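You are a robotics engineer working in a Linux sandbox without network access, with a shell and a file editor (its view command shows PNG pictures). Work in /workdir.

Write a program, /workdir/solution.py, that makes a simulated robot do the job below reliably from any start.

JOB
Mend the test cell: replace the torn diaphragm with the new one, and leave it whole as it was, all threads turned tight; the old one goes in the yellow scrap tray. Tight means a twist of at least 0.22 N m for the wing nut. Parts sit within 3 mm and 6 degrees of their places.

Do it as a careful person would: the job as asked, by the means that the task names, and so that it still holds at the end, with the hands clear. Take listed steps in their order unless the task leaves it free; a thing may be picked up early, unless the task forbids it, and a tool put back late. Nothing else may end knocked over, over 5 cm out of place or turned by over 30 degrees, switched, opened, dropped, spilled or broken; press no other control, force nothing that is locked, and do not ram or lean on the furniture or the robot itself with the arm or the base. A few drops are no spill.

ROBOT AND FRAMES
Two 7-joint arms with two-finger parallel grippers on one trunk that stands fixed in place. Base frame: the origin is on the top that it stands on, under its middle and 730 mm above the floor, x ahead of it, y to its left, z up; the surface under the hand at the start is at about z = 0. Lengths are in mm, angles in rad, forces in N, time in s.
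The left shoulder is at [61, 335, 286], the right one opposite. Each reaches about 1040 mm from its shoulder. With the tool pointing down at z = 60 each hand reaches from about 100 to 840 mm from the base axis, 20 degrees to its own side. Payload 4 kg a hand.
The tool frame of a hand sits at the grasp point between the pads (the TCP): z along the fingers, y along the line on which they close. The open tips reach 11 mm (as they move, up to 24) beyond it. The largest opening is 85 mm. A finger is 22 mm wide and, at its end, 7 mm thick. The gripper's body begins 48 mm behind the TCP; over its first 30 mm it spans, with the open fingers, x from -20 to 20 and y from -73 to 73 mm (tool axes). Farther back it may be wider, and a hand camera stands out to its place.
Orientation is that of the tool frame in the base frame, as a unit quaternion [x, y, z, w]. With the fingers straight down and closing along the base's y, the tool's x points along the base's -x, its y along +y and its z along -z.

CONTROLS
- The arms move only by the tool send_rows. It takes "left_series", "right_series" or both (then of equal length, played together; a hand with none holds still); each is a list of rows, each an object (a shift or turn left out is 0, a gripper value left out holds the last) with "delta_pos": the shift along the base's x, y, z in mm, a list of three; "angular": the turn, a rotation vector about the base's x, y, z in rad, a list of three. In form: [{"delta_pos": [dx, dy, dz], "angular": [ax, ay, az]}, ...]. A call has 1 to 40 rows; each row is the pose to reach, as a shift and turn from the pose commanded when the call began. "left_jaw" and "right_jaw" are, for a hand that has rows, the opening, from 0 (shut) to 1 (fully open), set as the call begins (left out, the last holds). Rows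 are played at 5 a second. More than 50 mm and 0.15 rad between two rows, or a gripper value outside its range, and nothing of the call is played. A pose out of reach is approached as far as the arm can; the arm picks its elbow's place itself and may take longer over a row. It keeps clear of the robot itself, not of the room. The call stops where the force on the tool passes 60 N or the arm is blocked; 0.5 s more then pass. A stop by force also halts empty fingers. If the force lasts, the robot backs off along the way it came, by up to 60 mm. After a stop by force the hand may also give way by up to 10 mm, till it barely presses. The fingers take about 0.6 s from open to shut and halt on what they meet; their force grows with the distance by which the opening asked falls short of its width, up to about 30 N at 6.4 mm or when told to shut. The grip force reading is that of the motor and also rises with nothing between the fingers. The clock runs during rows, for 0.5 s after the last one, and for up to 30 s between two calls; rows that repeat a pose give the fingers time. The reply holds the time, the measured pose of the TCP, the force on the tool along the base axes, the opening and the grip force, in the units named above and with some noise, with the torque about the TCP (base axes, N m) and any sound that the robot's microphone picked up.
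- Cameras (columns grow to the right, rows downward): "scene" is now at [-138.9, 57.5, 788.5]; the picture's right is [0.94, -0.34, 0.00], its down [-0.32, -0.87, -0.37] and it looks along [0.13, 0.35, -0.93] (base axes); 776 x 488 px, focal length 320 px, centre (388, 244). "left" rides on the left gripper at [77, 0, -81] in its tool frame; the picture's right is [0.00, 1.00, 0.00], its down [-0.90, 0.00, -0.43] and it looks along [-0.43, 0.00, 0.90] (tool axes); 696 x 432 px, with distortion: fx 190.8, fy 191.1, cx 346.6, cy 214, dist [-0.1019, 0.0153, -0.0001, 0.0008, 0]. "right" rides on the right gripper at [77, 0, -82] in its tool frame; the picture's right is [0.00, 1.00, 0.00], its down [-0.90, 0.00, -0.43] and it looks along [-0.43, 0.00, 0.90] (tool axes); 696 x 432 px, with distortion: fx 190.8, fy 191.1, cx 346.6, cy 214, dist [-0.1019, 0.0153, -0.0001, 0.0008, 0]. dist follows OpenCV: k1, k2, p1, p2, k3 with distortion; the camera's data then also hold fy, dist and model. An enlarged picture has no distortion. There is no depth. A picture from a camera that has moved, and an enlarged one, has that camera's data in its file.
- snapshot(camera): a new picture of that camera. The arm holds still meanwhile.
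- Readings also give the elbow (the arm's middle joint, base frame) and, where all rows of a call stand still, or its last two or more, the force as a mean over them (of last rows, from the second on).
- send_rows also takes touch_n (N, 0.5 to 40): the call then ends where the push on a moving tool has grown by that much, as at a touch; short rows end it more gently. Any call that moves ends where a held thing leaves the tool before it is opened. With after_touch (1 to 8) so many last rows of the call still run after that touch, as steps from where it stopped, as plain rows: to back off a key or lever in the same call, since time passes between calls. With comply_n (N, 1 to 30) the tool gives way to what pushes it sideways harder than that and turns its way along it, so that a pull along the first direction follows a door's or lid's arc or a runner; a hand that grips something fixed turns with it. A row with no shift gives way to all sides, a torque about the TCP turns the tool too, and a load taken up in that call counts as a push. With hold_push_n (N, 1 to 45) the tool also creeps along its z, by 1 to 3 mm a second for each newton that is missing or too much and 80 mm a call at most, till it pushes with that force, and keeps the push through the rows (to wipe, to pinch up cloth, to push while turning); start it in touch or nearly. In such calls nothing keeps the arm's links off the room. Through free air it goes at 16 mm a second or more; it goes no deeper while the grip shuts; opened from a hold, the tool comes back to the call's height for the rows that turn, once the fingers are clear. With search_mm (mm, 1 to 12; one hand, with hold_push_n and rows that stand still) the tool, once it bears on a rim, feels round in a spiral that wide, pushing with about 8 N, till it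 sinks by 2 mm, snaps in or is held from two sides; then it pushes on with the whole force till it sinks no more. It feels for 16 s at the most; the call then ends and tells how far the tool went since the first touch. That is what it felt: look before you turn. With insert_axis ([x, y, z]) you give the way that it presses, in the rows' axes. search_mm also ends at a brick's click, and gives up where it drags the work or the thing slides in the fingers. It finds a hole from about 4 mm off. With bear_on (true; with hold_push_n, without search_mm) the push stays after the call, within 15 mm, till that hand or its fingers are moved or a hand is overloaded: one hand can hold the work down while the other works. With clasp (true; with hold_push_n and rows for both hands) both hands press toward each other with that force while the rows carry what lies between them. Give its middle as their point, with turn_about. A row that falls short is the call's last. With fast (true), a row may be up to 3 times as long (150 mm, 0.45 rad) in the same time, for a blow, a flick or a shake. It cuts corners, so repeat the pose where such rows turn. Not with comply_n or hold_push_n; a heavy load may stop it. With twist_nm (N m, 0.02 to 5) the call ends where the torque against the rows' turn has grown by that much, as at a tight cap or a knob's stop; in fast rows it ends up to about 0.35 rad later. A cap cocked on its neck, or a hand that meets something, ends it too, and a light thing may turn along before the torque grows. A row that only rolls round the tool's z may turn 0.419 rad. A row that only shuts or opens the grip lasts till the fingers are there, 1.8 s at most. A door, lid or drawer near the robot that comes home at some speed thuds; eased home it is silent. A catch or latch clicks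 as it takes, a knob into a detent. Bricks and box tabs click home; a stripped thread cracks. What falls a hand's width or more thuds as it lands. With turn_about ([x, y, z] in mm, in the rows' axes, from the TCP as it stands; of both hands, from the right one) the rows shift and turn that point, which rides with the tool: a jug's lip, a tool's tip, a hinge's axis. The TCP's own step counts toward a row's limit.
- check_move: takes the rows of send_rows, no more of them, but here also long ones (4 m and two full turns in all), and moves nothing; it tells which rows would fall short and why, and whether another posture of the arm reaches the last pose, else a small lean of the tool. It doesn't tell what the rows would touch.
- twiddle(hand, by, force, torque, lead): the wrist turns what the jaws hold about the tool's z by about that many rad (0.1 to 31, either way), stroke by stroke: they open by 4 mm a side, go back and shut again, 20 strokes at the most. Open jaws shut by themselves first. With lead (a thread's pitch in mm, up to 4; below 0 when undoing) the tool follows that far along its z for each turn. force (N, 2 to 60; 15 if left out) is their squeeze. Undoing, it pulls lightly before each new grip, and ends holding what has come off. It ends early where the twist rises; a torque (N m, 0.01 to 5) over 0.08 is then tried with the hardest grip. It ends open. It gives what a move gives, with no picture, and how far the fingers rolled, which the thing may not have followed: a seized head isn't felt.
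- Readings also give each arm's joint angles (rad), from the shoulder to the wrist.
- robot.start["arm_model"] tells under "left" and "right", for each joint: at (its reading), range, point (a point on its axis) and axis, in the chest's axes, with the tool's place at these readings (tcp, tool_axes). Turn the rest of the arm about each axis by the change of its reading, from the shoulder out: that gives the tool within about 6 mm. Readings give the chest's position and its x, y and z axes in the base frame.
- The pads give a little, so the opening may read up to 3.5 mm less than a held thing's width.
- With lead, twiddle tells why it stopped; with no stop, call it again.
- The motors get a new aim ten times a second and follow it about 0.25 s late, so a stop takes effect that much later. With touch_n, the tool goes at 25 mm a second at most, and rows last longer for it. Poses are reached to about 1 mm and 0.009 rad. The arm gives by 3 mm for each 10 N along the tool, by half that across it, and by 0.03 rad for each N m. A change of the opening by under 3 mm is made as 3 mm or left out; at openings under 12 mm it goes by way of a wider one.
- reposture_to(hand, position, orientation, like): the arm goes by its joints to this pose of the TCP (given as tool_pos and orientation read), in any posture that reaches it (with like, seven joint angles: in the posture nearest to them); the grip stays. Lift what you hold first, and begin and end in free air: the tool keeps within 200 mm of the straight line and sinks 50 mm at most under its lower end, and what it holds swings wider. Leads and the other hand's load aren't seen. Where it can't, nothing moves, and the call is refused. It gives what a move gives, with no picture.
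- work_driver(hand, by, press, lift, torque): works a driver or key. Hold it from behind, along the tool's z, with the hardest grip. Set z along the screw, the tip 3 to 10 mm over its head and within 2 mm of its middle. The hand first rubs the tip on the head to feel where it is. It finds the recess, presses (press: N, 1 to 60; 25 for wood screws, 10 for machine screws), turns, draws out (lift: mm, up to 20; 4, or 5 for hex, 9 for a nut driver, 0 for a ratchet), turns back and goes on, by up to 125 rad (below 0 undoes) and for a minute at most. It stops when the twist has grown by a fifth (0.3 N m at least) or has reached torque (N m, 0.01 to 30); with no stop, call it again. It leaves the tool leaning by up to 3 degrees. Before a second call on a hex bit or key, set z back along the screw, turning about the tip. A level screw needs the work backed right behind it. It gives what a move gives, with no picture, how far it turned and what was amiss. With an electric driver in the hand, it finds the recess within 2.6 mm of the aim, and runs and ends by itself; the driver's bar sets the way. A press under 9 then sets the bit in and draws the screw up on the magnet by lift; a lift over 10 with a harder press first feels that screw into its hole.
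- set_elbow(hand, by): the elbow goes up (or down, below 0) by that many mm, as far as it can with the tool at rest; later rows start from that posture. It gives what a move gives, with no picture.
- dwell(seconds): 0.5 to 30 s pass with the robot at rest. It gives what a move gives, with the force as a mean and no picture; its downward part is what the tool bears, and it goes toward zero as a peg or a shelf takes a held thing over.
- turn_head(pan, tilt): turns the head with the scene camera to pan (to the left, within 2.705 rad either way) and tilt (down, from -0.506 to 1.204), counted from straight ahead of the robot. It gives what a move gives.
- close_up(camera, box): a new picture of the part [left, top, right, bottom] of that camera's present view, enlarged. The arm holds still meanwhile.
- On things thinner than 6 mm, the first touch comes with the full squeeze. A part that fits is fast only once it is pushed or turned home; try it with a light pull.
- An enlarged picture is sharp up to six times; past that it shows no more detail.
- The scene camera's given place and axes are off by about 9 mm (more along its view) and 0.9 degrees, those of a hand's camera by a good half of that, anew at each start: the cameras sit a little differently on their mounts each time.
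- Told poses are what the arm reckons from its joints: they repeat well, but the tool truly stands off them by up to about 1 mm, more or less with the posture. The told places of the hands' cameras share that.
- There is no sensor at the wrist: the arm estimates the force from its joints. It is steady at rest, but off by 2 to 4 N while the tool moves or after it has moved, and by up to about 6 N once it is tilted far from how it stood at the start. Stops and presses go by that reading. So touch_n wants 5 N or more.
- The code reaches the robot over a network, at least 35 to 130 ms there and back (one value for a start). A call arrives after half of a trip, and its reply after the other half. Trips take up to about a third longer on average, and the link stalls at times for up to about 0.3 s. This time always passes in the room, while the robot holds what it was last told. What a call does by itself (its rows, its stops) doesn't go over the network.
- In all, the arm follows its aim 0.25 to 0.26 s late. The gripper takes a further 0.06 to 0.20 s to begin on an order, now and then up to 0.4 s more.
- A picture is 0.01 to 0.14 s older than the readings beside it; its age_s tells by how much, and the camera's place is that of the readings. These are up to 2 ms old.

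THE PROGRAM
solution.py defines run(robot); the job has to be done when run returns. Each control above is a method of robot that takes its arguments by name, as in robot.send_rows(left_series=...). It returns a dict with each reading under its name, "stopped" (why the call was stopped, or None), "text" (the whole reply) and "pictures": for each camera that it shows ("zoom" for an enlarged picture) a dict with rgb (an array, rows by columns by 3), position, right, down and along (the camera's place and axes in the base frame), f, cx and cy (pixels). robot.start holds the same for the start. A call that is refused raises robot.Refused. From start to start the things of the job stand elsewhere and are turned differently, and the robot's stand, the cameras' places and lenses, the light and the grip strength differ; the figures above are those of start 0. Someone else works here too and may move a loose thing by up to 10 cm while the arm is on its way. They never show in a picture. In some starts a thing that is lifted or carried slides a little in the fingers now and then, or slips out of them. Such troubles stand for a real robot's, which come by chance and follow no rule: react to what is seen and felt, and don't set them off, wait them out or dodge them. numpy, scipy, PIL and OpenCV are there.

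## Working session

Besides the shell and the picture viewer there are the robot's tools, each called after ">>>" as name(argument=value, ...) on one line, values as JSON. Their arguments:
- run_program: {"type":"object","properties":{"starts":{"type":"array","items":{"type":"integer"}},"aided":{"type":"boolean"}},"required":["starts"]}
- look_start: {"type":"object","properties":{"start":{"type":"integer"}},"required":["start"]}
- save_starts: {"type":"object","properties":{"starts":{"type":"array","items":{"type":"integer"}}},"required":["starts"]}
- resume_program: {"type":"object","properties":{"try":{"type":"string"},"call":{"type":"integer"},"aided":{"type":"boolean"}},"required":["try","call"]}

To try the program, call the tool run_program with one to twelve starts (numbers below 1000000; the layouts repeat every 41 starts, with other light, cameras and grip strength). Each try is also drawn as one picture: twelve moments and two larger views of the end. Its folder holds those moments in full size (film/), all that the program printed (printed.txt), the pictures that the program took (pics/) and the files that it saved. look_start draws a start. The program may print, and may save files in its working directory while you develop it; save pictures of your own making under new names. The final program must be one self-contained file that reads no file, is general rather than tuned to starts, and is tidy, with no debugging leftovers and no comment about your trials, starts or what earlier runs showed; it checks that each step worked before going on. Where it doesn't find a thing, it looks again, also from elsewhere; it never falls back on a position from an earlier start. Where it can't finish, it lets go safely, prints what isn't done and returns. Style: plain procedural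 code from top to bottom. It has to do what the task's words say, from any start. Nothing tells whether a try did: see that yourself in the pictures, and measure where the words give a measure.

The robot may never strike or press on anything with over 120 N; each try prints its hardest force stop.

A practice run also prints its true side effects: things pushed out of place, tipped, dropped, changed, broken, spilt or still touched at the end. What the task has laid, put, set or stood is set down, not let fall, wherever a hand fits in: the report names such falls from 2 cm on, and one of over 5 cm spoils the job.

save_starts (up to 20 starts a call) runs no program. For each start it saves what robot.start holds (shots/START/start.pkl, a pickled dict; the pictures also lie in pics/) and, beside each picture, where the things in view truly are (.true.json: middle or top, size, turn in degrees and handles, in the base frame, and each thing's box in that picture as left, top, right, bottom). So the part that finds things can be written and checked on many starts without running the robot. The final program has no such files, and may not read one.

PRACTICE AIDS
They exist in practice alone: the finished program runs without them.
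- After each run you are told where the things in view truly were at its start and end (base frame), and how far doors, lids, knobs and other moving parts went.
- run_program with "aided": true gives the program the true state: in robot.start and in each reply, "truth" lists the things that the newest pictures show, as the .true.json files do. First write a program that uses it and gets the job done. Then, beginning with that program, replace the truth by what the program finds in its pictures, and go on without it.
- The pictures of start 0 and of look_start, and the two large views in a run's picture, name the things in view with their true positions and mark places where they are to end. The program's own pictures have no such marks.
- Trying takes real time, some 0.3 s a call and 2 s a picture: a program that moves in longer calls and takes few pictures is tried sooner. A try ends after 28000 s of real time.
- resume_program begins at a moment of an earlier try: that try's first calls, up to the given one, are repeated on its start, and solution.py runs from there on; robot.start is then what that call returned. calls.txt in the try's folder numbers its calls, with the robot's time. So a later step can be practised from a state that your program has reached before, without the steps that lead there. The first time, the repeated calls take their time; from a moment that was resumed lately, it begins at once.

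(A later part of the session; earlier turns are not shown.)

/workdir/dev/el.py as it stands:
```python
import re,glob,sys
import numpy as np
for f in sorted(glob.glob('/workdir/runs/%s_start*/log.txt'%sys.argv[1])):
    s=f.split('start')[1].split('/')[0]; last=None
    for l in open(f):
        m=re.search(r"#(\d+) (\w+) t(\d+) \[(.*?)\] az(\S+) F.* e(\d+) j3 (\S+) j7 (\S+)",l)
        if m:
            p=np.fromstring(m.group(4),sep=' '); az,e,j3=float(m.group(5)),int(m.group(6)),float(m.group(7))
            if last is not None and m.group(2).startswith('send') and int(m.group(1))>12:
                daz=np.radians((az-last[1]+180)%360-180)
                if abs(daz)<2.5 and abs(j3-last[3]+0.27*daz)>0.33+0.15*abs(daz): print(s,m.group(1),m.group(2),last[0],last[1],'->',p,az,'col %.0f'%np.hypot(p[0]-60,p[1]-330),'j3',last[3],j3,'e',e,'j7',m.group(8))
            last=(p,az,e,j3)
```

>>> run_program(starts=[0,3,14,17,36,18,19,20,21,22,24,25], aided=true)

```text
start 0: the program ran to its end; ended at 1091 s after 689 calls; force stops 0; side effects: none; picture: runs/024_start0/film.png
truly, at the start (base frame, mm): new diaphragm middle [5.0, 247.0, 10.0], turned 50.0 degrees; clamp ring middle [85.0, 156.0, 46.0], turned -135.0 degrees; cell cover middle [85.0, 156.0, 72.0], turned -135.0 degrees; wing nut middle [133.0, 204.0, 75.0], turned -135.0 degrees; wing nut middle [37.0, 107.0, 75.0], turned -135.0 degrees; yellow scrap tray top [251.0, 279.0, 4.0], turned -135.0 degrees; leaflet middle [270.0, -27.0, 133.0], turned -131.0 degrees; air hose middle [388.0, 516.0, 3.0]; hose plug middle [471.0, 567.0, 8.0], turned -32.0 degrees; hose plug middle [440.0, 598.0, 8.0], turned 103.0 degrees; air hose middle [318.0, 586.0, 3.0]; hose plug middle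 [400.0, 638.0, 8.0], turned -19.0 degrees; hose plug middle [369.0, 669.0, 8.0], turned 122.0 degrees; scrap tray middle [251.0, 279.0, 14.0], turned -135.0 degrees
truly, at the end (base frame, mm): cell cover middle [85.0, 155.0, 72.0], turned -135.0 degrees; wing nut middle [133.0, 204.0, 75.0], turned -54.0 degrees; wing nut middle [37.0, 107.0, 75.0], turned 28.0 degrees; torn diaphragm middle [253.0, 279.0, 14.0], turned -135.0 degrees; yellow scrap tray top [251.0, 280.0, 4.0], turned -135.0 degrees; leaflet middle [270.0, -27.0, 133.0], turned -131.0 degrees; scrap tray middle [251.0, 280.0, 14.0], turned -135.0 degrees; hose plug middle [400.0, 638.0, 8.0], turned -19.0 degrees; hose plug middle [440.0, 598.0, 8.0], turned 103.0 degrees; hose plug middle [369.0, 669.0, 8.0], turned 122.0 degrees; hose plug middle [471.0, 567.0, 8.0], turned -32.0 degrees; stud cap middle [-243.0, -113.0, 12.0], turned -133.0 degrees; blanking plug middle [-197.0, -160.0, 12.0], turned -146.0 degrees; air hose middle [318.0, 586.0, 3.0]; stud cap middle [-289.0, -66.0, 12.0], turned -125.0 degrees; air hose middle [388.0, 516.0, 3.0]
The test cell is mended and the torn diaphragm lies in the tray.

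start 3: the program ran to its end; ended at 1071 s after 678 calls; force stops 0; side effects: none; picture: runs/024_start3/film.png
truly, at the start (base frame, mm): new diaphragm middle [284.0, 144.0, 10.0], turned 14.0 degrees; clamp ring middle [156.0, 156.0, 46.0], turned -135.0 degrees; cell cover middle [156.0, 156.0, 72.0], turned -135.0 degrees; wing nut middle [204.0, 204.0, 75.0], turned -135.0 degrees; wing nut middle [107.0, 107.0, 75.0], turned -135.0 degrees; yellow scrap tray top [322.0, 279.0, 4.0], turned -135.0 degrees; leaflet middle [417.0, 44.0, 133.0], turned -139.0 degrees; air hose middle [388.0, 586.0, 3.0]; air hose middle [459.0, 516.0, 3.0]; hose plug middle [471.0, 638.0, 8.0], turned -19.0 degrees; hose plug middle [511.0, 598.0, 8.0], turned 103.0 degrees; hose plug middle [440.0, 669.0, 8.0], turned 122.0 degrees; hose plug middle [542.0, 567.0, 8.0], turned -32.0 degrees; scrap tray middle [322.0, 279.0, 14.0], turned -135.0 degrees
truly, at the end (base frame, mm): new diaphragm middle [156.0, 156.0, 45.0], turned 29.0 degrees; clamp ring middle [156.0, 156.0, 46.0], turned -135.0 degrees; cell cover middle [155.0, 156.0, 72.0], turned -135.0 degrees; wing nut middle [204.0, 204.0, 75.0], turned -170.0 degrees; wing nut middle [107.0, 107.0, 75.0], turned 28.0 degrees; torn diaphragm middle [324.0, 279.0, 14.0], turned -151.0 degrees; yellow scrap tray top [322.0, 279.0, 4.0], turned -135.0 degrees; leaflet middle [417.0, 44.0, 133.0], turned -139.0 degrees; scrap tray middle [322.0, 279.0, 14.0], turned -135.0 degrees; blanking plug middle [-126.0, -160.0, 12.0], turned -146.0 degrees; hose plug middle [440.0, 669.0, 8.0], turned 122.0 degrees; cable grommet middle [-265.0, -20.0, 15.0], turned -127.0 degrees; air hose middle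 [388.0, 586.0, 3.0]
The first wing nut has slipped out of the fingers.
The test cell is mended and the torn diaphragm lies in the tray.

start 14: the program ran to its end; ended at 1402 s after 923 calls; force stops 0; side effects: none; picture: runs/024_start14/film.png
truly, at the start (base frame, mm): new diaphragm middle [41.0, 132.0, 10.0], turned 50.0 degrees; clamp ring middle [226.0, 226.0, 46.0], turned -135.0 degrees; cell cover middle [226.0, 226.0, 72.0], turned -135.0 degrees; wing nut middle [274.0, 274.0, 75.0], turned -135.0 degrees; wing nut middle [178.0, 178.0, 75.0], turned -135.0 degrees; yellow scrap tray top [392.0, 350.0, 4.0], turned -135.0 degrees; leaflet middle [496.0, 110.0, 133.0], turned -140.0 degrees; air hose middle [530.0, 587.0, 3.0]; air hose middle [459.0, 657.0, 3.0]; scrap tray middle [392.0, 350.0, 14.0], turned -135.0 degrees; hose plug middle [581.0, 669.0, 8.0], turned 103.0 degrees; hose plug middle [612.0, 638.0, 8.0], turned -32.0 degrees; hose plug middle [542.0, 708.0, 8.0], turned -19.0 degrees; hose plug middle [511.0, 740.0, 8.0], turned 122.0 degrees
truly, at the end (base frame, mm): cell cover middle [227.0, 226.0, 72.0], turned -135.0 degrees; wing nut middle [274.0, 274.0, 75.0], turned -23.0 degrees; wing nut middle [178.0, 178.0, 75.0], turned 33.0 degrees; torn diaphragm middle [390.0, 336.0, 14.0], turned -120.0 degrees; yellow scrap tray top [393.0, 350.0, 4.0], turned -135.0 degrees; leaflet middle [496.0, 110.0, 133.0], turned -140.0 degrees; scrap tray middle [393.0, 350.0, 14.0], turned -135.0 degrees; stud cap middle [-102.0, -42.0, 12.0], turned -133.0 degrees; blanking plug middle [-55.0, -89.0, 12.0], turned -146.0 degrees; stud cap middle [-148.0, 4.0, 12.0], turned -125.0 degrees; cable grommet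 middle [-194.0, 51.0, 15.0], turned -127.0 degrees
The test cell is mended and the torn diaphragm lies in the tray.

start 17: the program ran to its end; ended at 955 s after 620 calls; force stops 0; side effects: none; picture: runs/024_start17/film.png
truly, at the start (base frame, mm): new diaphragm middle [287.0, 210.0, 10.0], turned 18.0 degrees; clamp ring middle [156.0, 226.0, 46.0], turned -135.0 degrees; cell cover middle [156.0, 226.0, 72.0], turned -135.0 degrees; wing nut middle [204.0, 274.0, 75.0], turned -135.0 degrees; wing nut middle [107.0, 178.0, 75.0], turned -135.0 degrees; yellow scrap tray top [322.0, 350.0, 4.0], turned -135.0 degrees; leaflet middle [336.0, 6.0, 133.0], turned -127.0 degrees; air hose middle [459.0, 587.0, 3.0]; hose plug middle [542.0, 638.0, 8.0], turned -32.0 degrees; hose plug middle [511.0, 669.0, 8.0], turned 103.0 degrees; air hose middle [388.0, 657.0, 3.0]; hose plug middle [471.0, 708.0, 8.0], turned -19.0 degrees; scrap tray middle [322.0, 350.0, 14.0], turned -135.0 degrees; hose plug middle [440.0, 740.0, 8.0], turned 122.0 degrees
truly, at the end (base frame, mm): new diaphragm middle [155.0, 227.0, 45.0], turned 33.0 degrees; cell cover middle [155.0, 226.0, 72.0], turned -135.0 degrees; wing nut middle [204.0, 274.0, 75.0], turned 7.0 degrees; wing nut middle [235.0, 77.0, 14.0], turned 34.0 degrees; torn diaphragm middle [314.0, 319.0, 14.0], turned 89.0 degrees; yellow scrap tray top [322.0, 351.0, 4.0], turned -135.0 degrees; scrap tray middle [322.0, 351.0, 14.0], turned -135.0 degrees; leaflet middle [336.0, 6.0, 133.0], turned -127.0 degrees; hose plug middle [440.0, 740.0, 8.0], turned 122.0 degrees; air hose middle [388.0, 657.0, 3.0]
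Stopped: the first wing nut was not found within reach. Not done: tighten the wing nuts.

start 36: the program ran to its end; ended at 734 s after 531 calls; force stops 0; side effects: none; picture: runs/024_start36/film.png
truly, at the start (base frame, mm): new diaphragm middle [277.0, 227.0, 10.0], turned -81.0 degrees; clamp ring middle [191.0, 262.0, 46.0], turned -135.0 degrees; cell cover middle [191.0, 262.0, 72.0], turned -135.0 degrees; wing nut middle [239.0, 310.0, 75.0], turned -135.0 degrees; wing nut middle [143.0, 214.0, 75.0], turned -135.0 degrees; yellow scrap tray top [357.0, 385.0, 4.0], turned -135.0 degrees; leaflet middle [401.0, 93.0, 133.0], turned -143.0 degrees; air hose middle [424.0, 692.0, 3.0]; air hose middle [494.0, 622.0, 3.0]; scrap tray middle [357.0, 385.0, 14.0], turned -135.0 degrees; hose plug middle [506.0, 744.0, 8.0], turned -19.0 degrees; hose plug middle [546.0, 704.0, 8.0], turned 103.0 degrees; hose plug middle [475.0, 775.0, 8.0], turned 122.0 degrees; hose plug middle [577.0, 673.0, 8.0], turned -32.0 degrees
truly, at the end (base frame, mm): new diaphragm middle [191.0, 262.0, 46.0], turned -65.0 degrees; clamp ring middle [191.0, 262.0, 46.0], turned -135.0 degrees; piston middle [191.0, 262.0, 53.0], turned -136.0 degrees; spring middle [-36.0, 169.0, 19.0], turned -105.0 degrees; spring cap middle [282.0, 164.0, 8.0], turned -44.0 degrees; cell cover middle [42.0, 158.0, 19.0], turned -45.0 degrees; wing nut middle [173.0, 146.0, 14.0], turned 135.0 degrees; wing nut middle [-67.0, 245.0, 14.0], turned -120.0 degrees; yellow scrap tray top [357.0, 386.0, 4.0], turned -135.0 degrees; stud cap middle [-183.0, 40.0, 12.0], turned -125.0 degrees; cable grommet middle [-230.0, 86.0, 15.0], turned -127.0 degrees;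 stud cap middle [-137.0, -7.0, 12.0], turned -133.0 degrees; blanking plug middle [-91.0, -54.0, 12.0], turned -146.0 degrees; blanking plug middle [-231.0, -7.0, 12.0], turned -138.0 degrees; square bung middle [-279.0, 39.0, 9.0], turned -136.0 degrees; square bung middle [-185.0, -55.0, 9.0], turned -125.0 degrees
The spring has slipped out of the fingers.
Stopped: the spring was not found within reach. Not done: put the cell together; tighten the wing nuts.

start 18: the program ran to its end; ended at 1183 s after 714 calls; force stops 0; side effects: none; picture: runs/024_start18/film.png
truly, at the start (base frame, mm): new diaphragm middle [46.0, 163.0, 10.0], turned 98.0 degrees; clamp ring middle [226.0, 226.0, 46.0], turned -135.0 degrees; cell cover middle [226.0, 226.0, 72.0], turned -135.0 degrees; wing nut middle [274.0, 274.0, 75.0], turned -135.0 degrees; wing nut middle [178.0, 178.0, 75.0], turned -135.0 degrees; yellow scrap tray top [324.0, 359.0, 4.0], turned -45.0 degrees; leaflet middle [416.0, 16.0, 133.0], turned -125.0 degrees; air hose middle [530.0, 587.0, 3.0]; scrap tray middle [324.0, 359.0, 14.0], turned -45.0 degrees; air hose middle [459.0, 657.0, 3.0]; hose plug middle [581.0, 669.0, 8.0], turned 103.0 degrees; hose plug middle [612.0, 638.0, 8.0], turned -32.0 degrees; hose plug middle [542.0, 708.0, 8.0], turned -19.0 degrees; hose plug middle [511.0, 740.0, 8.0], turned 122.0 degrees
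truly, at the end (base frame, mm): cell cover middle [226.0, 226.0, 72.0], turned -135.0 degrees; wing nut middle [274.0, 274.0, 75.0], turned -29.0 degrees; wing nut middle [178.0, 178.0, 75.0], turned 49.0 degrees; torn diaphragm middle [324.0, 360.0, 14.0], turned -135.0 degrees; yellow scrap tray top [324.0, 359.0, 4.0], turned -45.0 degrees; leaflet middle [416.0, 16.0, 133.0], turned -125.0 degrees; scrap tray middle [324.0, 359.0, 14.0], turned -45.0 degrees; stud cap middle [-102.0, -42.0, 12.0], turned -133.0 degrees; blanking plug middle [-55.0, -89.0, 12.0], turned -146.0 degrees; stud cap middle [-148.0, 4.0, 12.0], turned -125.0 degrees; cable grommet middle [-194.0, 51.0, 15.0], turned -127.0 degrees
The spring has slipped out of the fingers.
The test cell is mended and the torn diaphragm lies in the tray.

start 19: the program ran to its end; ended at 1096 s after 649 calls; force stops 0; side effects: none; picture: runs/024_start19/film.png
truly, at the start (base frame, mm): new diaphragm middle [79.0, 93.0, 10.0], turned -33.0 degrees; clamp ring middle [226.0, 226.0, 46.0], turned -135.0 degrees; cell cover middle [226.0, 226.0, 72.0], turned -135.0 degrees; wing nut middle [274.0, 274.0, 75.0], turned -135.0 degrees; wing nut middle [178.0, 178.0, 75.0], turned -135.0 degrees; yellow scrap tray top [392.0, 350.0, 4.0], turned -135.0 degrees; leaflet middle [508.0, 119.0, 133.0], turned -123.0 degrees; scrap tray middle [392.0, 350.0, 14.0], turned -135.0 degrees; air hose middle [530.0, 587.0, 3.0]; air hose middle [459.0, 657.0, 3.0]; hose plug middle [581.0, 669.0, 8.0], turned 103.0 degrees; hose plug middle [612.0, 638.0, 8.0], turned -32.0 degrees; hose plug middle [542.0, 708.0, 8.0], turned -19.0 degrees
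truly, at the end (base frame, mm): new diaphragm middle [227.0, 227.0, 45.0], turned -33.0 degrees; cell cover middle [227.0, 227.0, 72.0], turned -135.0 degrees; wing nut middle [274.0, 274.0, 75.0], turned -28.0 degrees; wing nut middle [178.0, 178.0, 75.0], turned 48.0 degrees; torn diaphragm middle [383.0, 341.0, 14.0], turned -121.0 degrees; yellow scrap tray top [392.0, 350.0, 4.0], turned -135.0 degrees; scrap tray middle [392.0, 350.0, 14.0], turned -135.0 degrees; leaflet middle [508.0, 119.0, 133.0], turned -123.0 degrees; stud cap middle [-102.0, -42.0, 12.0], turned -133.0 degrees; blanking plug middle [-55.0, -89.0, 12.0], turned -146.0 degrees; stud cap middle [-148.0, 4.0, 12.0], turned -125.0 degrees; cable grommet middle [-194.0, 51.0, 15.0], turned -127.0 degrees
The test cell is mended and the torn diaphragm lies in the tray.

start 20: the program ran to its end; ended at 619 s after 426 calls; force stops 0; side effects: none; picture: runs/024_start20/film.png
truly, at the start (base frame, mm): new diaphragm middle [8.0, 208.0, 10.0], turned 115.0 degrees; clamp ring middle [156.0, 156.0, 46.0], turned -135.0 degrees; cell cover middle [156.0, 156.0, 72.0], turned -135.0 degrees; wing nut middle [204.0, 204.0, 75.0], turned -135.0 degrees; wing nut middle [107.0, 107.0, 75.0], turned -135.0 degrees; yellow scrap tray top [322.0, 279.0, 4.0], turned -135.0 degrees; leaflet middle [350.0, 15.0, 133.0], turned -129.0 degrees; air hose middle [459.0, 516.0, 3.0]; air hose middle [388.0, 586.0, 3.0]; hose plug middle [542.0, 567.0, 8.0], turned -32.0 degrees; hose plug middle [511.0, 598.0, 8.0], turned 103.0 degrees; hose plug middle [471.0, 638.0, 8.0], turned -19.0 degrees; scrap tray middle [322.0, 279.0, 14.0], turned -135.0 degrees; hose plug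 middle [440.0, 669.0, 8.0], turned 122.0 degrees
truly, at the end (base frame, mm): new diaphragm middle [8.0, 208.0, 10.0], turned 115.0 degrees; clamp ring middle [156.0, 156.0, 46.0], turned -135.0 degrees; piston middle [156.0, 156.0, 52.0], turned -135.0 degrees; spring middle [156.0, 154.0, 60.0], turned -136.0 degrees; spring cap middle [16.0, 122.0, 8.0], turned -121.0 degrees; cell cover middle [180.0, 307.0, 19.0], turned -135.0 degrees; wing nut middle [247.0, 140.0, 14.0], turned 105.0 degrees; wing nut middle [164.0, 60.0, 14.0], turned -30.0 degrees; torn diaphragm middle [156.0, 156.0, 45.0], turned -135.0 degrees; yellow scrap tray top [322.0, 279.0, 4.0], turned -135.0 degrees; stud cap middle [-219.0, -66.0, 12.0], turned -125.0 degrees; leaflet middle [350.0, 15.0, 133.0], turned -129.0 degrees; blanking plug middle [-126.0, -160.0, 12.0], turned -146.0 degrees; scrap tray middle [322.0, 279.0, 14.0], turned -135.0 degrees; blanking plug middle [-266.0, -113.0, 12.0], turned -138.0 degrees; square bung middle [-220.0, -161.0, 9.0], turned -125.0 degrees
Stopped: the spring cap was not found within reach. Not done: open the cell; put the torn diaphragm in the tray; fit the new diaphragm; put the cell together; tighten the wing nuts.

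start 21: the program ran to its end; ended at 1122 s after 652 calls; force stops 0; side effects: none; picture: runs/024_start21/film.png
truly, at the start (base frame, mm): new diaphragm middle [133.0, 71.0, 10.0], turned -174.0 degrees; clamp ring middle [226.0, 226.0, 46.0], turned -135.0 degrees; cell cover middle [226.0, 226.0, 72.0], turned -135.0 degrees; wing nut middle [274.0, 274.0, 75.0], turned -135.0 degrees; wing nut middle [178.0, 178.0, 75.0], turned -135.0 degrees; yellow scrap tray top [392.0, 350.0, 4.0], turned -135.0 degrees; leaflet middle [493.0, 99.0, 133.0], turned -150.0 degrees; air hose middle [459.0, 657.0, 3.0]; hose plug middle [511.0, 740.0, 8.0], turned 122.0 degrees; air hose middle [530.0, 587.0, 3.0]; hose plug middle [542.0, 708.0, 8.0], turned -19.0 degrees; hose plug middle [581.0, 669.0, 8.0], turned 103.0 degrees; hose plug middle [612.0, 638.0, 8.0], turned -32.0 degrees; scrap tray middle [392.0, 350.0, 14.0], turned -135.0 degrees
truly, at the end (base frame, mm): new diaphragm middle [227.0, 227.0, 45.0], turned -174.0 degrees; clamp ring middle [226.0, 227.0, 46.0], turned -135.0 degrees; cell cover middle [227.0, 227.0, 72.0], turned -135.0 degrees; wing nut middle [274.0, 274.0, 75.0], turned -42.0 degrees; wing nut middle [178.0, 178.0, 75.0], turned 26.0 degrees; torn diaphragm middle [389.0, 336.0, 14.0], turned -120.0 degrees; yellow scrap tray top [392.0, 350.0, 4.0], turned -135.0 degrees; scrap tray middle [392.0, 350.0, 14.0], turned -135.0 degrees; leaflet middle [493.0, 99.0, 133.0], turned -150.0 degrees; stud cap middle [-102.0, -42.0, 12.0], turned -133.0 degrees; blanking plug middle [-55.0, -89.0, 12.0], turned -146.0 degrees; stud cap middle [-148.0, 4.0, 12.0], turned -125.0 degrees; cable grommet middle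 [-194.0, 51.0, 15.0], turned -127.0 degrees
The test cell is mended and the torn diaphragm lies in the tray.

start 22: the program ran to its end; ended at 1109 s after 676 calls; force stops 0; side effects: none; picture: runs/024_start22/film.png
truly, at the start (base frame, mm): new diaphragm middle [60.0, 89.0, 10.0], turned -154.0 degrees; clamp ring middle [226.0, 226.0, 46.0], turned -135.0 degrees; cell cover middle [226.0, 226.0, 72.0], turned -135.0 degrees; wing nut middle [274.0, 274.0, 75.0], turned -135.0 degrees; wing nut middle [178.0, 178.0, 75.0], turned -135.0 degrees; yellow scrap tray top [392.0, 350.0, 4.0], turned -135.0 degrees; leaflet middle [478.0, 56.0, 133.0], turned -145.0 degrees; air hose middle [459.0, 657.0, 3.0]; air hose middle [530.0, 587.0, 3.0]; hose plug middle [542.0, 708.0, 8.0], turned -19.0 degrees; hose plug middle [511.0, 740.0, 8.0], turned 122.0 degrees; hose plug middle [581.0, 669.0, 8.0], turned 103.0 degrees; hose plug middle [612.0, 638.0, 8.0], turned -32.0 degrees; scrap tray middle [392.0, 350.0, 14.0], turned -135.0 degrees
truly, at the end (base frame, mm): new diaphragm middle [226.0, 227.0, 45.0], turned -170.0 degrees; clamp ring middle [227.0, 227.0, 46.0], turned -150.0 degrees; cell cover middle [226.0, 226.0, 72.0], turned -135.0 degrees; wing nut middle [274.0, 274.0, 75.0], turned -26.0 degrees; wing nut middle [178.0, 178.0, 75.0], turned -6.0 degrees; torn diaphragm middle [390.0, 336.0, 14.0], turned -120.0 degrees; yellow scrap tray top [393.0, 350.0, 4.0], turned -135.0 degrees; leaflet middle [478.0, 56.0, 133.0], turned -145.0 degrees; scrap tray middle [393.0, 350.0, 14.0], turned -135.0 degrees; stud cap middle [-102.0, -42.0, 12.0], turned -133.0 degrees; blanking plug middle [-55.0, -89.0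, 12.0], turned -146.0 degrees; stud cap middle [-148.0, 4.0, 12.0], turned -125.0 degrees; cable grommet middle [-194.0, 51.0, 15.0], turned -127.0 degrees
The test cell is mended and the torn diaphragm lies in the tray.

start 24: the program ran to its end; ended at 1091 s after 672 calls; force stops 0; side effects: none; picture: runs/024_start24/film.png
truly, at the start (base frame, mm): new diaphragm middle [98.0, 94.0, 10.0], turned -70.0 degrees; clamp ring middle [226.0, 226.0, 46.0], turned -135.0 degrees; cell cover middle [226.0, 226.0, 72.0], turned -135.0 degrees; wing nut middle [274.0, 274.0, 75.0], turned -135.0 degrees; wing nut middle [178.0, 178.0, 75.0], turned -135.0 degrees; yellow scrap tray top [392.0, 350.0, 4.0], turned -135.0 degrees; leaflet middle [423.0, 70.0, 133.0], turned -136.0 degrees; scrap tray middle [392.0, 350.0, 14.0], turned -135.0 degrees; air hose middle [530.0, 587.0, 3.0]; air hose middle [459.0, 657.0, 3.0]; hose plug middle [612.0, 638.0, 8.0], turned -32.0 degrees; hose plug middle [581.0, 669.0, 8.0], turned 103.0 degrees; hose plug middle [542.0, 708.0, 8.0], turned -19.0 degrees; hose plug middle [511.0, 740.0, 8.0], turned 122.0 degrees
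truly, at the end (base frame, mm): cell cover middle [226.0, 227.0, 72.0], turned -135.0 degrees; wing nut middle [274.0, 274.0, 75.0], turned -107.0 degrees; wing nut middle [178.0, 178.0, 75.0], turned -86.0 degrees; torn diaphragm middle [382.0, 341.0, 14.0], turned -121.0 degrees; yellow scrap tray top [392.0, 350.0, 4.0], turned -135.0 degrees; leaflet middle [423.0, 70.0, 133.0], turned -136.0 degrees; scrap tray middle [392.0, 350.0, 14.0], turned -135.0 degrees; stud cap middle [-102.0, -42.0, 12.0], turned -133.0 degrees; blanking plug middle [-55.0, -89.0, 12.0], turned -146.0 degrees; stud cap middle [-148.0, 4.0, 12.0], turned -125.0 degrees; cable grommet middle [-194.0, 51.0, 15.0], turned -127.0 degrees
The test cell is mended and the torn diaphragm lies in the tray.

start 25: the program ran to its end; ended at 1265 s after 800 calls; force stops 0; side effects: none; picture: runs/024_start25/film.png
truly, at the start (base frame, mm): new diaphragm middle [88.0, 118.0, 10.0], turned 134.0 degrees; clamp ring middle [226.0, 226.0, 46.0], turned -135.0 degrees; cell cover middle [226.0, 226.0, 72.0], turned -135.0 degrees; wing nut middle [274.0, 274.0, 75.0], turned -135.0 degrees; wing nut middle [178.0, 178.0, 75.0], turned -135.0 degrees; yellow scrap tray top [392.0, 350.0, 4.0], turned -135.0 degrees; leaflet middle [485.0, 126.0, 133.0], turned -131.0 degrees; air hose middle [459.0, 657.0, 3.0]; air hose middle [530.0, 587.0, 3.0]; hose plug middle [542.0, 708.0, 8.0], turned -19.0 degrees; hose plug middle [581.0, 669.0, 8.0], turned 103.0 degrees; hose plug middle [511.0, 740.0, 8.0], turned 122.0 degrees; hose plug middle [612.0, 638.0, 8.0], turned -32.0 degrees; scrap tray middle [392.0, 350.0, 14.0], turned -135.0 degrees
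truly, at the end (base frame, mm): clamp ring middle [226.0, 226.0, 46.0], turned -135.0 degrees; cell cover middle [226.0, 226.0, 72.0], turned -135.0 degrees; wing nut middle [274.0, 274.0, 75.0], turned -12.0 degrees; wing nut middle [178.0, 178.0, 75.0], turned 42.0 degrees; torn diaphragm middle [391.0, 335.0, 14.0], turned -120.0 degrees; yellow scrap tray top [392.0, 350.0, 4.0], turned -135.0 degrees; leaflet middle [485.0, 126.0, 133.0], turned -131.0 degrees; scrap tray middle [392.0, 350.0, 14.0], turned -135.0 degrees; stud cap middle [-102.0, -42.0, 12.0], turned -133.0 degrees; blanking plug middle [-55.0, -89.0, 12.0], turned -146.0 degrees; stud cap middle [-148.0, 4.0, 12.0], turned -125.0 degrees; cable grommet middle [-194.0, 51.0, 15.0], turned -127.0 degrees
The test cell is mended and the torn diaphragm lies in the tray.
```

```bash
cd /workdir && grep -c leant runs/024_*/log.txt; grep -c DEBUGERR runs/024_*/log.txt; python3 dev/el.py 024 | tail -20; cat dev/lg.sh; grep -n "PRINT\|TRUTH" runs/024_start17/log.txt runs/024_start36/log.txt runs/024_start20/log.txt | cut -c1-200 | tail -70
```

```text
runs/024_start0/log.txt:0
runs/024_start14/log.txt:0
runs/024_start17/log.txt:0
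runs/024_start18/log.txt:0
runs/024_start19/log.txt:0
runs/024_start20/log.txt:0
runs/024_start21/log.txt:0
runs/024_start22/log.txt:0
runs/024_start24/log.txt:0
runs/024_start25/log.txt:0
runs/024_start3/log.txt:0
runs/024_start36/log.txt:0
runs/024_start0/log.txt:0
runs/024_start14/log.txt:0
runs/024_start17/log.txt:0
runs/024_start18/log.txt:0
runs/024_start19/log.txt:0
runs/024_start20/log.txt:0
runs/024_start21/log.txt:0
runs/024_start22/log.txt:0
runs/024_start24/log.txt:0
runs/024_start25/log.txt:0
runs/024_start3/log.txt:0
runs/024_start36/log.txt:0
#!/bin/bash
# lg.sh run start from to  : log lines between call numbers
awk -v a=$3 -v b=$4 '{ if (match($0,/#[0-9]+/)) n=substr($0,RSTART+1,RLENGTH-1)+0; if (n>=a && n<=b) print }' runs/$1_start$2/log.txt | sed -E 's/ +/ /g; s/the force on the tool changed by as much as was asked/TOUCH/; s/; the commanded pose is now the measured one//; s/\(right hand\)//; s/stopped in row/STOP/; s/np.float64//g; s/checks 0 //; s/array//g' | cut -c1-${5:-200}
runs/024_start17/log.txt:8:     #7 TRUTH wing nut [107.0, 178.0, 75.0] yaw -135.0 tilt 0
runs/024_start17/log.txt:9:     #7 TRUTH hose plug [440.0, 740.0, 8.0] yaw 122.0 tilt 90
runs/024_start17/log.txt:16:     #20 TRUTH stud cap [-219.0, 4.0, 12.0] yaw -125.0 tilt 0
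runs/024_start17/log.txt:125:      #130 TRUTH wing nut [243.0, 159.0, 14.0] yaw 30.0 tilt 0
runs/024_start17/log.txt:230:      #215 TRUTH wing nut [154.0, 135.0, 14.0] yaw 150.0 tilt 0
runs/024_start17/log.txt:265:      #239 TRUTH cell cover [-7.0, 177.0, 19.0] yaw -75.0 tilt 0
runs/024_start17/log.txt:285:       #253 TRUTH hose plug [511.0, 669.0, 8.0] yaw 103.0 tilt 90
runs/024_start17/log.txt:286:       #253 TRUTH hose plug [542.0, 638.0, 8.0] yaw -32.0 tilt 90
runs/024_start17/log.txt:297:      #260 TRUTH spring cap [215.0, 351.0, 8.0] yaw -150.0 tilt 0
runs/024_start17/log.txt:326:      #280 TRUTH spring [64.0, 135.0, 15.0] yaw -121.0 tilt 0
runs/024_start17/log.txt:356:      #301 TRUTH piston [99.0, 85.0, 14.0] yaw -167.0 tilt 0
runs/024_start17/log.txt:386:      #322 TRUTH clamp ring [-89.0, 167.0, 7.0] yaw -105.0 tilt 0
runs/024_start17/log.txt:406:      #337 TRUTH hose plug [471.0, 708.0, 8.0] yaw -19.0 tilt 90
runs/024_start17/log.txt:419:      #345 TRUTH torn diaphragm [314.0, 319.0, 14.0] yaw 89.0 tilt 0
runs/024_start17/log.txt:451:      #368 TRUTH new diaphragm [155.0, 227.0, 46.0] yaw 34.0 tilt 0
runs/024_start17/log.txt:697:      #558 TRUTH wing nut [235.0, 77.0, 14.0] yaw 34.0 tilt 0
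runs/024_start17/log.txt:712:     #570 TRUTH square bung [-125.0, -183.0, 9.0] yaw -141.0 tilt 0
runs/024_start17/log.txt:789: PRINT Stopped: the first wing nut was not found within reach. Not done: tighten the wing nuts.
runs/024_start36/log.txt:8:     #7 TRUTH wing nut [143.0, 214.0, 75.0] yaw -135.0 tilt 0
runs/024_start36/log.txt:15:     #20 TRUTH stud cap [-183.0, 40.0, 12.0] yaw -125.0 tilt 0
runs/024_start36/log.txt:173:      #179 TRUTH wing nut [-67.0, 245.0, 14.0] yaw -120.0 tilt 0
runs/024_start36/log.txt:271:      #258 TRUTH wing nut [173.0, 146.0, 14.0] yaw 135.0 tilt 0
runs/024_start36/log.txt:303:      #279 TRUTH cell cover [42.0, 158.0, 19.0] yaw -45.0 tilt 0
runs/024_start36/log.txt:335:      #300 TRUTH spring cap [282.0, 164.0, 8.0] yaw -44.0 tilt 0
runs/024_start36/log.txt:367:      #321 TRUTH spring [-103.0, 202.0, 15.0] yaw -105.0 tilt 0
runs/024_start36/log.txt:403:      #346 TRUTH piston [-61.0, 154.0, 14.0] yaw -106.0 tilt 0
runs/024_start36/log.txt:433:      #367 TRUTH clamp ring [340.0, 269.0, 7.0] yaw -105.0 tilt 0
runs/024_start36/log.txt:452:      #384 TRUTH hose plug [577.0, 673.0, 8.0] yaw -32.0 tilt 90
runs/024_start36/log.txt:453:      #384 TRUTH hose plug [546.0, 704.0, 8.0] yaw 103.0 tilt 90
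runs/024_start36/log.txt:454:      #384 TRUTH hose plug [506.0, 744.0, 8.0] yaw -19.0 tilt 90
runs/024_start36/log.txt:455:      #384 TRUTH hose plug [475.0, 775.0, 8.0] yaw 122.0 tilt 90
runs/024_start36/log.txt:458:      #388 TRUTH torn diaphragm [359.0, 255.0, 217.0] yaw -90.0 tilt 15
runs/024_start36/log.txt:473:      #398 TRUTH torn diaphragm [358.0, 386.0, 14.0] yaw -135.0 tilt 0
runs/024_start36/log.txt:509:      #423 TRUTH new diaphragm [191.0, 262.0, 46.0] yaw -65.0 tilt 0
runs/024_start36/log.txt:585:   PRINT The spring has slipped out of the fingers.
runs/024_start36/log.txt:593:     #485 TRUTH spring [-36.0, 169.0, 19.0] yaw -105.0 tilt 165
runs/024_start36/log.txt:601:     #494 TRUTH square bung [-185.0, -55.0, 9.0] yaw -125.0 tilt 0
runs/024_start36/log.txt:618:     #515 TRUTH square bung [-90.0, -148.0, 9.0] yaw -141.0 tilt 0
runs/024_start36/log.txt:619:     #515 TRUTH blanking plug [-231.0, -7.0, 12.0] yaw -138.0 tilt 0
runs/024_start36/log.txt:633: PRINT Stopped: the spring was not found within reach. Not done: put the cell together; tighten the wing nuts.
runs/024_start20/log.txt:8:     #7 TRUTH wing nut [107.0, 107.0, 75.0] yaw -135.0 tilt 0
runs/024_start20/log.txt:9:     #7 TRUTH hose plug [440.0, 669.0, 8.0] yaw 122.0 tilt 90
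runs/024_start20/log.txt:10:     #7 TRUTH hose plug [471.0, 638.0, 8.0] yaw -19.0 tilt 90
runs/024_start20/log.txt:126:      #131 TRUTH wing nut [162.0, 62.0, 14.0] yaw -30.0 tilt 0
runs/024_start20/log.txt:248:      #228 TRUTH wing nut [247.0, 140.0, 14.0] yaw 105.0 tilt 0
runs/024_start20/log.txt:272:     #249 TRUTH stud cap [-172.0, -113.0, 12.0] yaw -133.0 tilt 0
runs/024_start20/log.txt:273:     #249 TRUTH blanking plug [-266.0, -113.0, 12.0] yaw -138.0 tilt 0
runs/024_start20/log.txt:274:     #249 TRUTH square bung [-125.0, -254.0, 9.0] yaw -141.0 tilt 0
runs/024_start20/log.txt:275:     #249 TRUTH square bung [-315.0, -67.0, 9.0] yaw -136.0 tilt 0
runs/024_start20/log.txt:305:      #275 TRUTH cell cover [180.0, 305.0, 19.0] yaw -135.0 tilt 0
runs/024_start20/log.txt:325:      #295 TRUTH hose plug [511.0, 598.0, 8.0] yaw 103.0 tilt 90
runs/024_start20/log.txt:377:      #335 TRUTH spring cap [16.0, 122.0, 8.0] yaw -121.0 tilt 0
runs/024_start20/log.txt:451: PRINT Stopped: the spring cap was not found within reach. Not done: open the cell; put the torn diaphragm in the tray; fit the new diaphragm; put the cell together; tight
```

```bash
cd /workdir && dev/lg.sh 024 17 548 625 230
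```

```text
 < locate ['first wing nut'] #548 0.5 q [0.48, 0.5, 0.27] at [243.35 159.33 -0. ] err [ 0.35 0.33 -0. ] yaw 31.1 true 30.0 tilt 0/0.0 cpu 0.6
 #549 send2 t881 [243.7 160.1 67.6] az31.3 F [-1.2, 0.3, 0.4] Tz 0.1 o 35.8 e568 j3 -0.55 j7 -1.07 
 #550 send2 t882 [242.7 159.1 59.2] az30.9 F [1.3, 0.7, 0.9] Tz 0.14 o 36.5 e565 j3 -0.54 j7 -1.08 {'touch_n': 12} 
 #551 send5 t884 [243.1 159.7 37. ] az31.3 F [0.0, 1.1, 0.0] Tz 0.11 o 35.8 e553 j3 -0.52 j7 -1.08 {'touch_n': 12} 
 #552 send3 t885 [243.2 159.5 38.3] az31.3 F [-0.1, 1.1, 0.0] Tz 0.07 o 0.0 e554 j3 -0.52 j7 -1.08 
 #553 send2 t887 [243.2 159.5 38.2] az31.3 F [-0.1, 1.1, -0.1] Tz 0.07 o 35.8 e554 j3 -0.52 j7 -1.08 
 #554 send3 t888 [243.7 159.5 141.5] az31.3 F [-0.3, 0.4, -1.1] Tz -0.02 o 35.8 e599 j3 -0.58 j7 -1.00 
 < pick ['first wing nut', 'on_stud'] #554 False checks 2 cpu 0.7
 > pick ['first wing nut', 'on_stud'] #554
 < plan_taking ['first wing nut'] #556 (([243.35, 159.33, 38. , 0.54, 0. ]), ([107.48, 178.34, 106. , 1.06, -0. ])) checks 2 cpu 0.0
 #557 send1 t889 [243.6 159.5 142.4] az31.0 F [0.1, 0.4, -0.9] Tz -0.05 o 35.8 e600 j3 -0.58 j7 -1.00 
 #558 TRUTH wing nut [235.0, 77.0, 14.0] yaw 34.0 tilt 0
 < locate ['first wing nut'] #558 0.0 q [0.01, 0.02, 0.02] at [243.35 159.33 -0. ] err [ 8.35 82.33 -0. ] yaw 31.1 true 34.0 tilt 0/0.0 cpu 0.9
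 #560 send1 t891 [243.4 158.9 149.5] az31.0 F [0.9, 0.0, 0.5] Tz -0.01 o 35.8 e601 j3 -0.60 j7 -1.01 
 #561 send3 t892 [202.3 131.2 241.1] az34.7 F [0.8, 0.3, 0.2] Tz 0.06 o 85.1 e645 j3 -0.67 j7 -0.96 
 < strays ['first wing nut'] #562 True [([259., 298.]), ([232., 79.])] cpu 0.2
 < locate ['first wing nut'] #563 0.0 q [0.03, 0.02, 0.02] at [243.35 159.33 -0. ] err [ 8.35 82.33 -0. ] yaw 31.1 true 34.0 tilt 0/0.0 cpu 1.3
 < locate ['first wing nut'] #564 0.0 q [0.11, 0.09, 0.12] at [258.83 298.02 0. ] err [ 54.83 24.02 -61. ] yaw 135.0 true 7.0 tilt 0/0.0 cpu 1.3
 < locate ['first wing nut'] #565 0.51 q [0.51, 0.34, 0.3] at [235.74 76.62 -0. ] err [ 0.74 -0.38 -0. ] yaw 34.4 true 34.0 tilt 0/0.0 cpu 1.2
 < plan_taking ['first wing nut'] #565 False cpu 0.0
 > over_cell ['first wing nut'] #565
 #566 send3 t898 [156. 224.1 239.4] az34.6 F [-0.3, -0.5, 0.6] Tz 0.05 o 85.1 e599 j3 -0.64 j7 -1.07 
 #567 send2 t898 [156.1 225.9 241.1] az43.9 F [-0.9, 0.8, 0.5] Tz 0.08 o 85.1 e597 j3 -0.67 j7 -0.92 
 < over_cell ['first wing nut'] #567 False cpu 0.0
 < plan_taking ['first wing nut'] #567 False cpu 0.1
 #569 send4 t900 [126.5 84.9 240.8] az42.5 F [-0.4, 1.8, -0.4] Tz 0.01 o 85.1 e670 j3 -0.76 j7 -0.98 
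 #570 TRUTH square bung [-125.0, -183.0, 9.0] yaw -141.0 tilt 0
 < strays ['first wing nut'] #570 True [([231., 79.])] cpu 0.2
 < locate ['first wing nut'] #571 0.0 q [0.03, 0.01, 0.01] at [243.35 159.33 -0. ] err [ 8.35 82.33 -0. ] yaw 31.1 true 34.0 tilt 0/0.0 cpu 1.3
 < locate ['first wing nut'] #572 0.6 q [0.6, 0.58, 0.2] at [235.51 76.63 0. ] err [ 0.51 -0.37 0. ] yaw 34.1 true 34.0 tilt 0/0.0 cpu 1.3
 < plan_taking ['first wing nut'] #572 False cpu 0.0
 > over_cell ['first wing nut'] #572
 #573 send4 t904 [154.6 224.9 240.5] az42.5 F [-0.8, 0.6, -0.4] Tz -0.03 o 85.1 e599 j3 -0.65 j7 -0.94 
 #574 send1 t905 [155.6 225.4 240.3] az43.7 F [-1.5, 0.5, 0.0] Tz -0.01 o 85.1 e599 j3 -0.65 j7 -0.92 
 < over_cell ['first wing nut'] #574 False cpu 0.0
 < plan_taking ['first wing nut'] #574 False cpu 0.0
 #576 send1 t906 [164.8 206.7 240.3] az40.9 F [-0.9, -0.1, -0.2] Tz 0.0 o 85.1 e609 j3 -0.68 j7 -0.96 
 < strays ['first wing nut'] #577 True [([253., 301.]), ([229., 83.])] cpu 0.2
 < locate ['first wing nut'] #578 0.0 q [0.07, 0.07, 0.08] at [243.35 159.33 -0. ] err [ 8.35 82.33 -0. ] yaw 31.1 true 34.0 tilt 0/0.0 cpu 1.4
 < locate ['first wing nut'] #579 0.0 q [0.12, 0.15, 0.13] at [252.52 301.17 0. ] err [ 48.52 27.17 -61. ] yaw 135.0 true 7.0 tilt 0/0.0 cpu 1.5
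 < locate ['first wing nut'] #580 0.66 q [0.66, 0.34, 0.35] at [235.65 76.71 -0. ] err [ 0.65 -0.29 -0. ] yaw 34.4 true 34.0 tilt 0/0.0 cpu 1.2
 < plan_taking ['first wing nut'] #580 False cpu 0.0
 > over_cell ['first wing nut'] #580
 #581 send1 t912 [156.1 226.2 240. ] az40.9 F [-0.7, 0.2, -0.1] Tz -0.02 o 85.1 e597 j3 -0.66 j7 -0.97 
 #582 send1 t912 [155.6 226.3 240.3] az40.9 F [-0.2, 1.1, -0.3] Tz -0.02 o 85.1 e597 j3 -0.66 j7 -0.97 
 < over_cell ['first wing nut'] #582 False cpu 0.0
 < plan_taking ['first wing nut'] #582 False cpu 0.0
 #584 send5 t914 [238.3 56.3 240.5] az26.3 F [-1.0, 0.6, -0.5] Tz 0.02 o 85.1 e671 j3 -0.68 j7 -0.95 
 < strays ['first wing nut'] #585 True [([234., 76.]), ([260., 291.])] cpu 0.2
 < locate ['first wing nut'] #586 0.0 q [0.02, 0.04, 0.02] at [243.35 159.33 -0. ] err [ 8.35 82.33 -0. ] yaw 31.1 true 34.0 tilt 0/0.0 cpu 1.8
 < locate ['first wing nut'] #587 0.45 q [0.45, 0.35, 0.26] at [235.62 76.93 0. ] err [ 0.62 -0.07 0. ] yaw 33.5 true 34.0 tilt 0/0.0 cpu 1.6
 < locate ['first wing nut'] #588 0.0 q [0.1, 0.11, 0.11] at [259.64 291.1 0. ] err [ 55.64 17.1 -61. ] yaw 135.0 true 7.0 tilt 0/0.0 cpu 1.4
 < plan_taking ['first wing nut'] #588 False cpu 0.0
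 > over_cell ['first wing nut'] #588
 #589 send5 t921 [157.2 226.4 240.2] az26.5 F [-1.0, 0.1, -0.4] Tz -0.03 o 85.1 e601 j3 -0.59 j7 -1.19 
 #590 send3 t922 [156.7 226.1 239.8] az28.0 F [-0.2, 0.1, 0.0] Tz -0.04 o 85.1 e600 j3 -0.59 j7 -1.16 
 < over_cell ['first wing nut'] #590 False cpu 0.0
 < plan_taking ['first wing nut'] #590 False cpu 0.0
 #592 send3 t924 [278.4 175.9 240. ] az28.2 F [-0.7, -1.0, 0.3] Tz -0.03 o 85.1 e609 j3 -0.62 j7 -0.94 
 < strays ['first wing nut'] #593 True [([258., 298.]), ([234., 82.])] cpu 0.2
 < locate ['first wing nut'] #594 0.0 q [0.05, 0.05, 0.05] at [243.35 159.33 -0. ] err [ 8.35 82.33 -0. ] yaw 31.1 true 34.0 tilt 0/0.0 cpu 1.0
 < locate ['first wing nut'] #595 0.0 q [0.17, 0.16, 0.13] at [258.49 298.38 0. ] err [ 54.49 24.38 -61. ] yaw 135.0 true 7.0 tilt 0/0.0 cpu 1.1
 < locate ['first wing nut'] #596 0.48 q [0.48, 0.31, 0.42] at [235.47 76.5 0. ] err [ 0.47 -0.5 0. ] yaw 34.4 true 34.0 tilt 0/0.0 cpu 0.9
 < plan_taking ['first wing nut'] #596 False cpu 0.0
 > over_cell ['first wing nut'] #596
 #597 send3 t929 [158.5 225.3 240.7] az28.6 F [-0.8, -0.1, -1.5] Tz -0.06 o 85.1 e600 j3 -0.62 j7 -1.16 
 < over_cell ['first wing nut'] #597 False cpu 0.0
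 < plan_taking ['first wing nut'] #597 False cpu 0.0
 #599 send4 t932 [ 89.8 162. 239.8] az48.0 F [1.0, 1.4, 0.0] Tz 0.08 o 85.1 e637 j3 -0.73 j7 -1.00 
 < strays ['first wing nut'] #600 True [([227., 85.]), ([ 69., 148.])] cpu 0.2
 < locate ['first wing nut'] #601 0.0 q [0.02, 0.03, 0.02] at [243.35 159.33 -0. ] err [ 8.35 82.33 -0. ] yaw 31.1 true 34.0 tilt 0/0.0 cpu 1.0
 < locate ['first wing nut'] #602 0.65 q [0.65, 0.32, 0.36] at [235.59 76.72 0. ] err [ 0.59 -0.28 0. ] yaw 34.1 true 34.0 tilt 0/0.0 cpu 1.2
 < locate ['first wing nut'] #603 0.27 q [0.27, 0.11, 0.12] at [ 82.45 164.61 -0. ] err [-121.55 -109.39 -61. ] yaw 140.8 true 7.0 tilt 0/0.0 cpu 1.4
 < plan_taking ['first wing nut'] #603 False cpu 0.0
 > over_cell ['first wing nut'] #603
 #604 send3 t937 [153.2 222.3 238.9] az48.2 F [0.3, -0.1, -0.1] Tz 0.01 o 85.1 e597 j3 -0.70 j7 -0.87 
 < over_cell ['first wing nut'] #604 False cpu 0.0
 < plan_taking ['first wing nut'] #604 False cpu 0.0
 < plan_taking ['first wing nut'] #604 False cpu 0.1
 > over_cell ['first wing nut'] #604
 #605 send1 t938 [153.4 222.4 239.2] az48.0 F [0.5, 0.2, 0.0] Tz 0.0 o 85.1 e597 j3 -0.70 j7 -0.87 
 < over_cell ['first wing nut'] #605 False cpu 0.0
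 < plan_taking ['first wing nut'] #605 False cpu 0.1
 #607 send5 t940 [161.7 11.6 240.2] az33.8 F [-0.8, 0.8, -0.8] Tz -0.04 o 85.1 e693 j3 -0.78 j7 -0.92 
 < strays ['first wing nut'] #608 True [([232., 78.]), ([ 82., 134.])] cpu 0.2
 < locate ['first wing nut'] #609 0.0 q [0.08, 0.09, 0.08] at [243.35 159.33 -0. ] err [ 8.35 82.33 -0. ] yaw 31.1 true 34.0 tilt 0/0.0 cpu 1.0
 < locate ['first wing nut'] #610 0.51 q [0.51, 0.29, 0.4] at [235.56 77.22 0. ] err [0.56 0.22 0. ] yaw 34.3 true 34.0 tilt 0/0.0 cpu 1.4
 < locate ['first wing nut'] #611 0.0 q [0.15, 0.14, 0.14] at [ 82.12 134.1 0. ] err [-152.88 57.1 0. ] yaw 135.0 true 34.0 tilt 0/0.0 cpu 1.2
 < plan_taking ['first wing nut'] #611 False cpu 0.0
 > over_cell ['first wing nut'] #611
 #612 send5 t946 [155.2 223.4 241.2] az34.0 F [0.5, 1.7, 0.7] Tz -0.07 o 85.1 e599 j3 -0.65 j7 -1.09 
 < over_cell ['first wing nut'] #612 False cpu 0.0
 < plan_taking ['first wing nut'] #612 False cpu 0.1
 #614 send3 t948 [242.5 249.9 239.4] az34.4 F [-0.7, 1.7, -0.9] Tz 0.01 o 85.1 e565 j3 -0.62 j7 -0.90 
 < strays ['first wing nut'] #615 True [([256., 301.]), ([244., 97.])] cpu 0.3
 < locate ['first wing nut'] #616 0.0 q [0.08, 0.05, 0.05] at [243.35 159.33 -0. ] err [ 8.35 82.33 -0. ] yaw 31.1 true 34.0 tilt 0/0.0 cpu 1.4
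 < locate ['first wing nut'] #617 0.0 q [0.14, 0.18, 0.16] at [255.99 300.54 0. ] err [ 51.99 26.54 -61. ] yaw 135.0 true 7.0 tilt 0/0.0 cpu 1.4
 < locate ['first wing nut'] #618 0.59 q [0.59, 0.59, 0.34] at [235.95 76.4 -0. ] err [ 0.95 -0.6 -0. ] yaw -145.5 true 34.0 tilt 0/0.0 cpu 0.9
 < plan_taking ['first wing nut'] #618 False cpu 0.0
 > over_cell ['first wing nut'] #618
 #619 send3 t954 [160.1 228.6 238.3] az34.9 F [0.4, 1.4, 2.0] Tz -0.01 o 85.1 e595 j3 -0.66 j7 -1.06 
 < over_cell ['first wing nut'] #619 False cpu 0.0
 < plan_taking ['first wing nut'] #619 False cpu 0.0
 PRINT Stopped: the first wing nut was not found within reach. Not done: tighten the wing nuts.
 > clear_away [] #619
 #620 send3 t955 [160.1 228.6 238.6] az35.0 F [0.5, 1.3, 2.0] Tz -0.01 o 85.1 e595 j3 -0.66 j7 -1.06 
 < clear_away [] #620 False cpu 0.0
```

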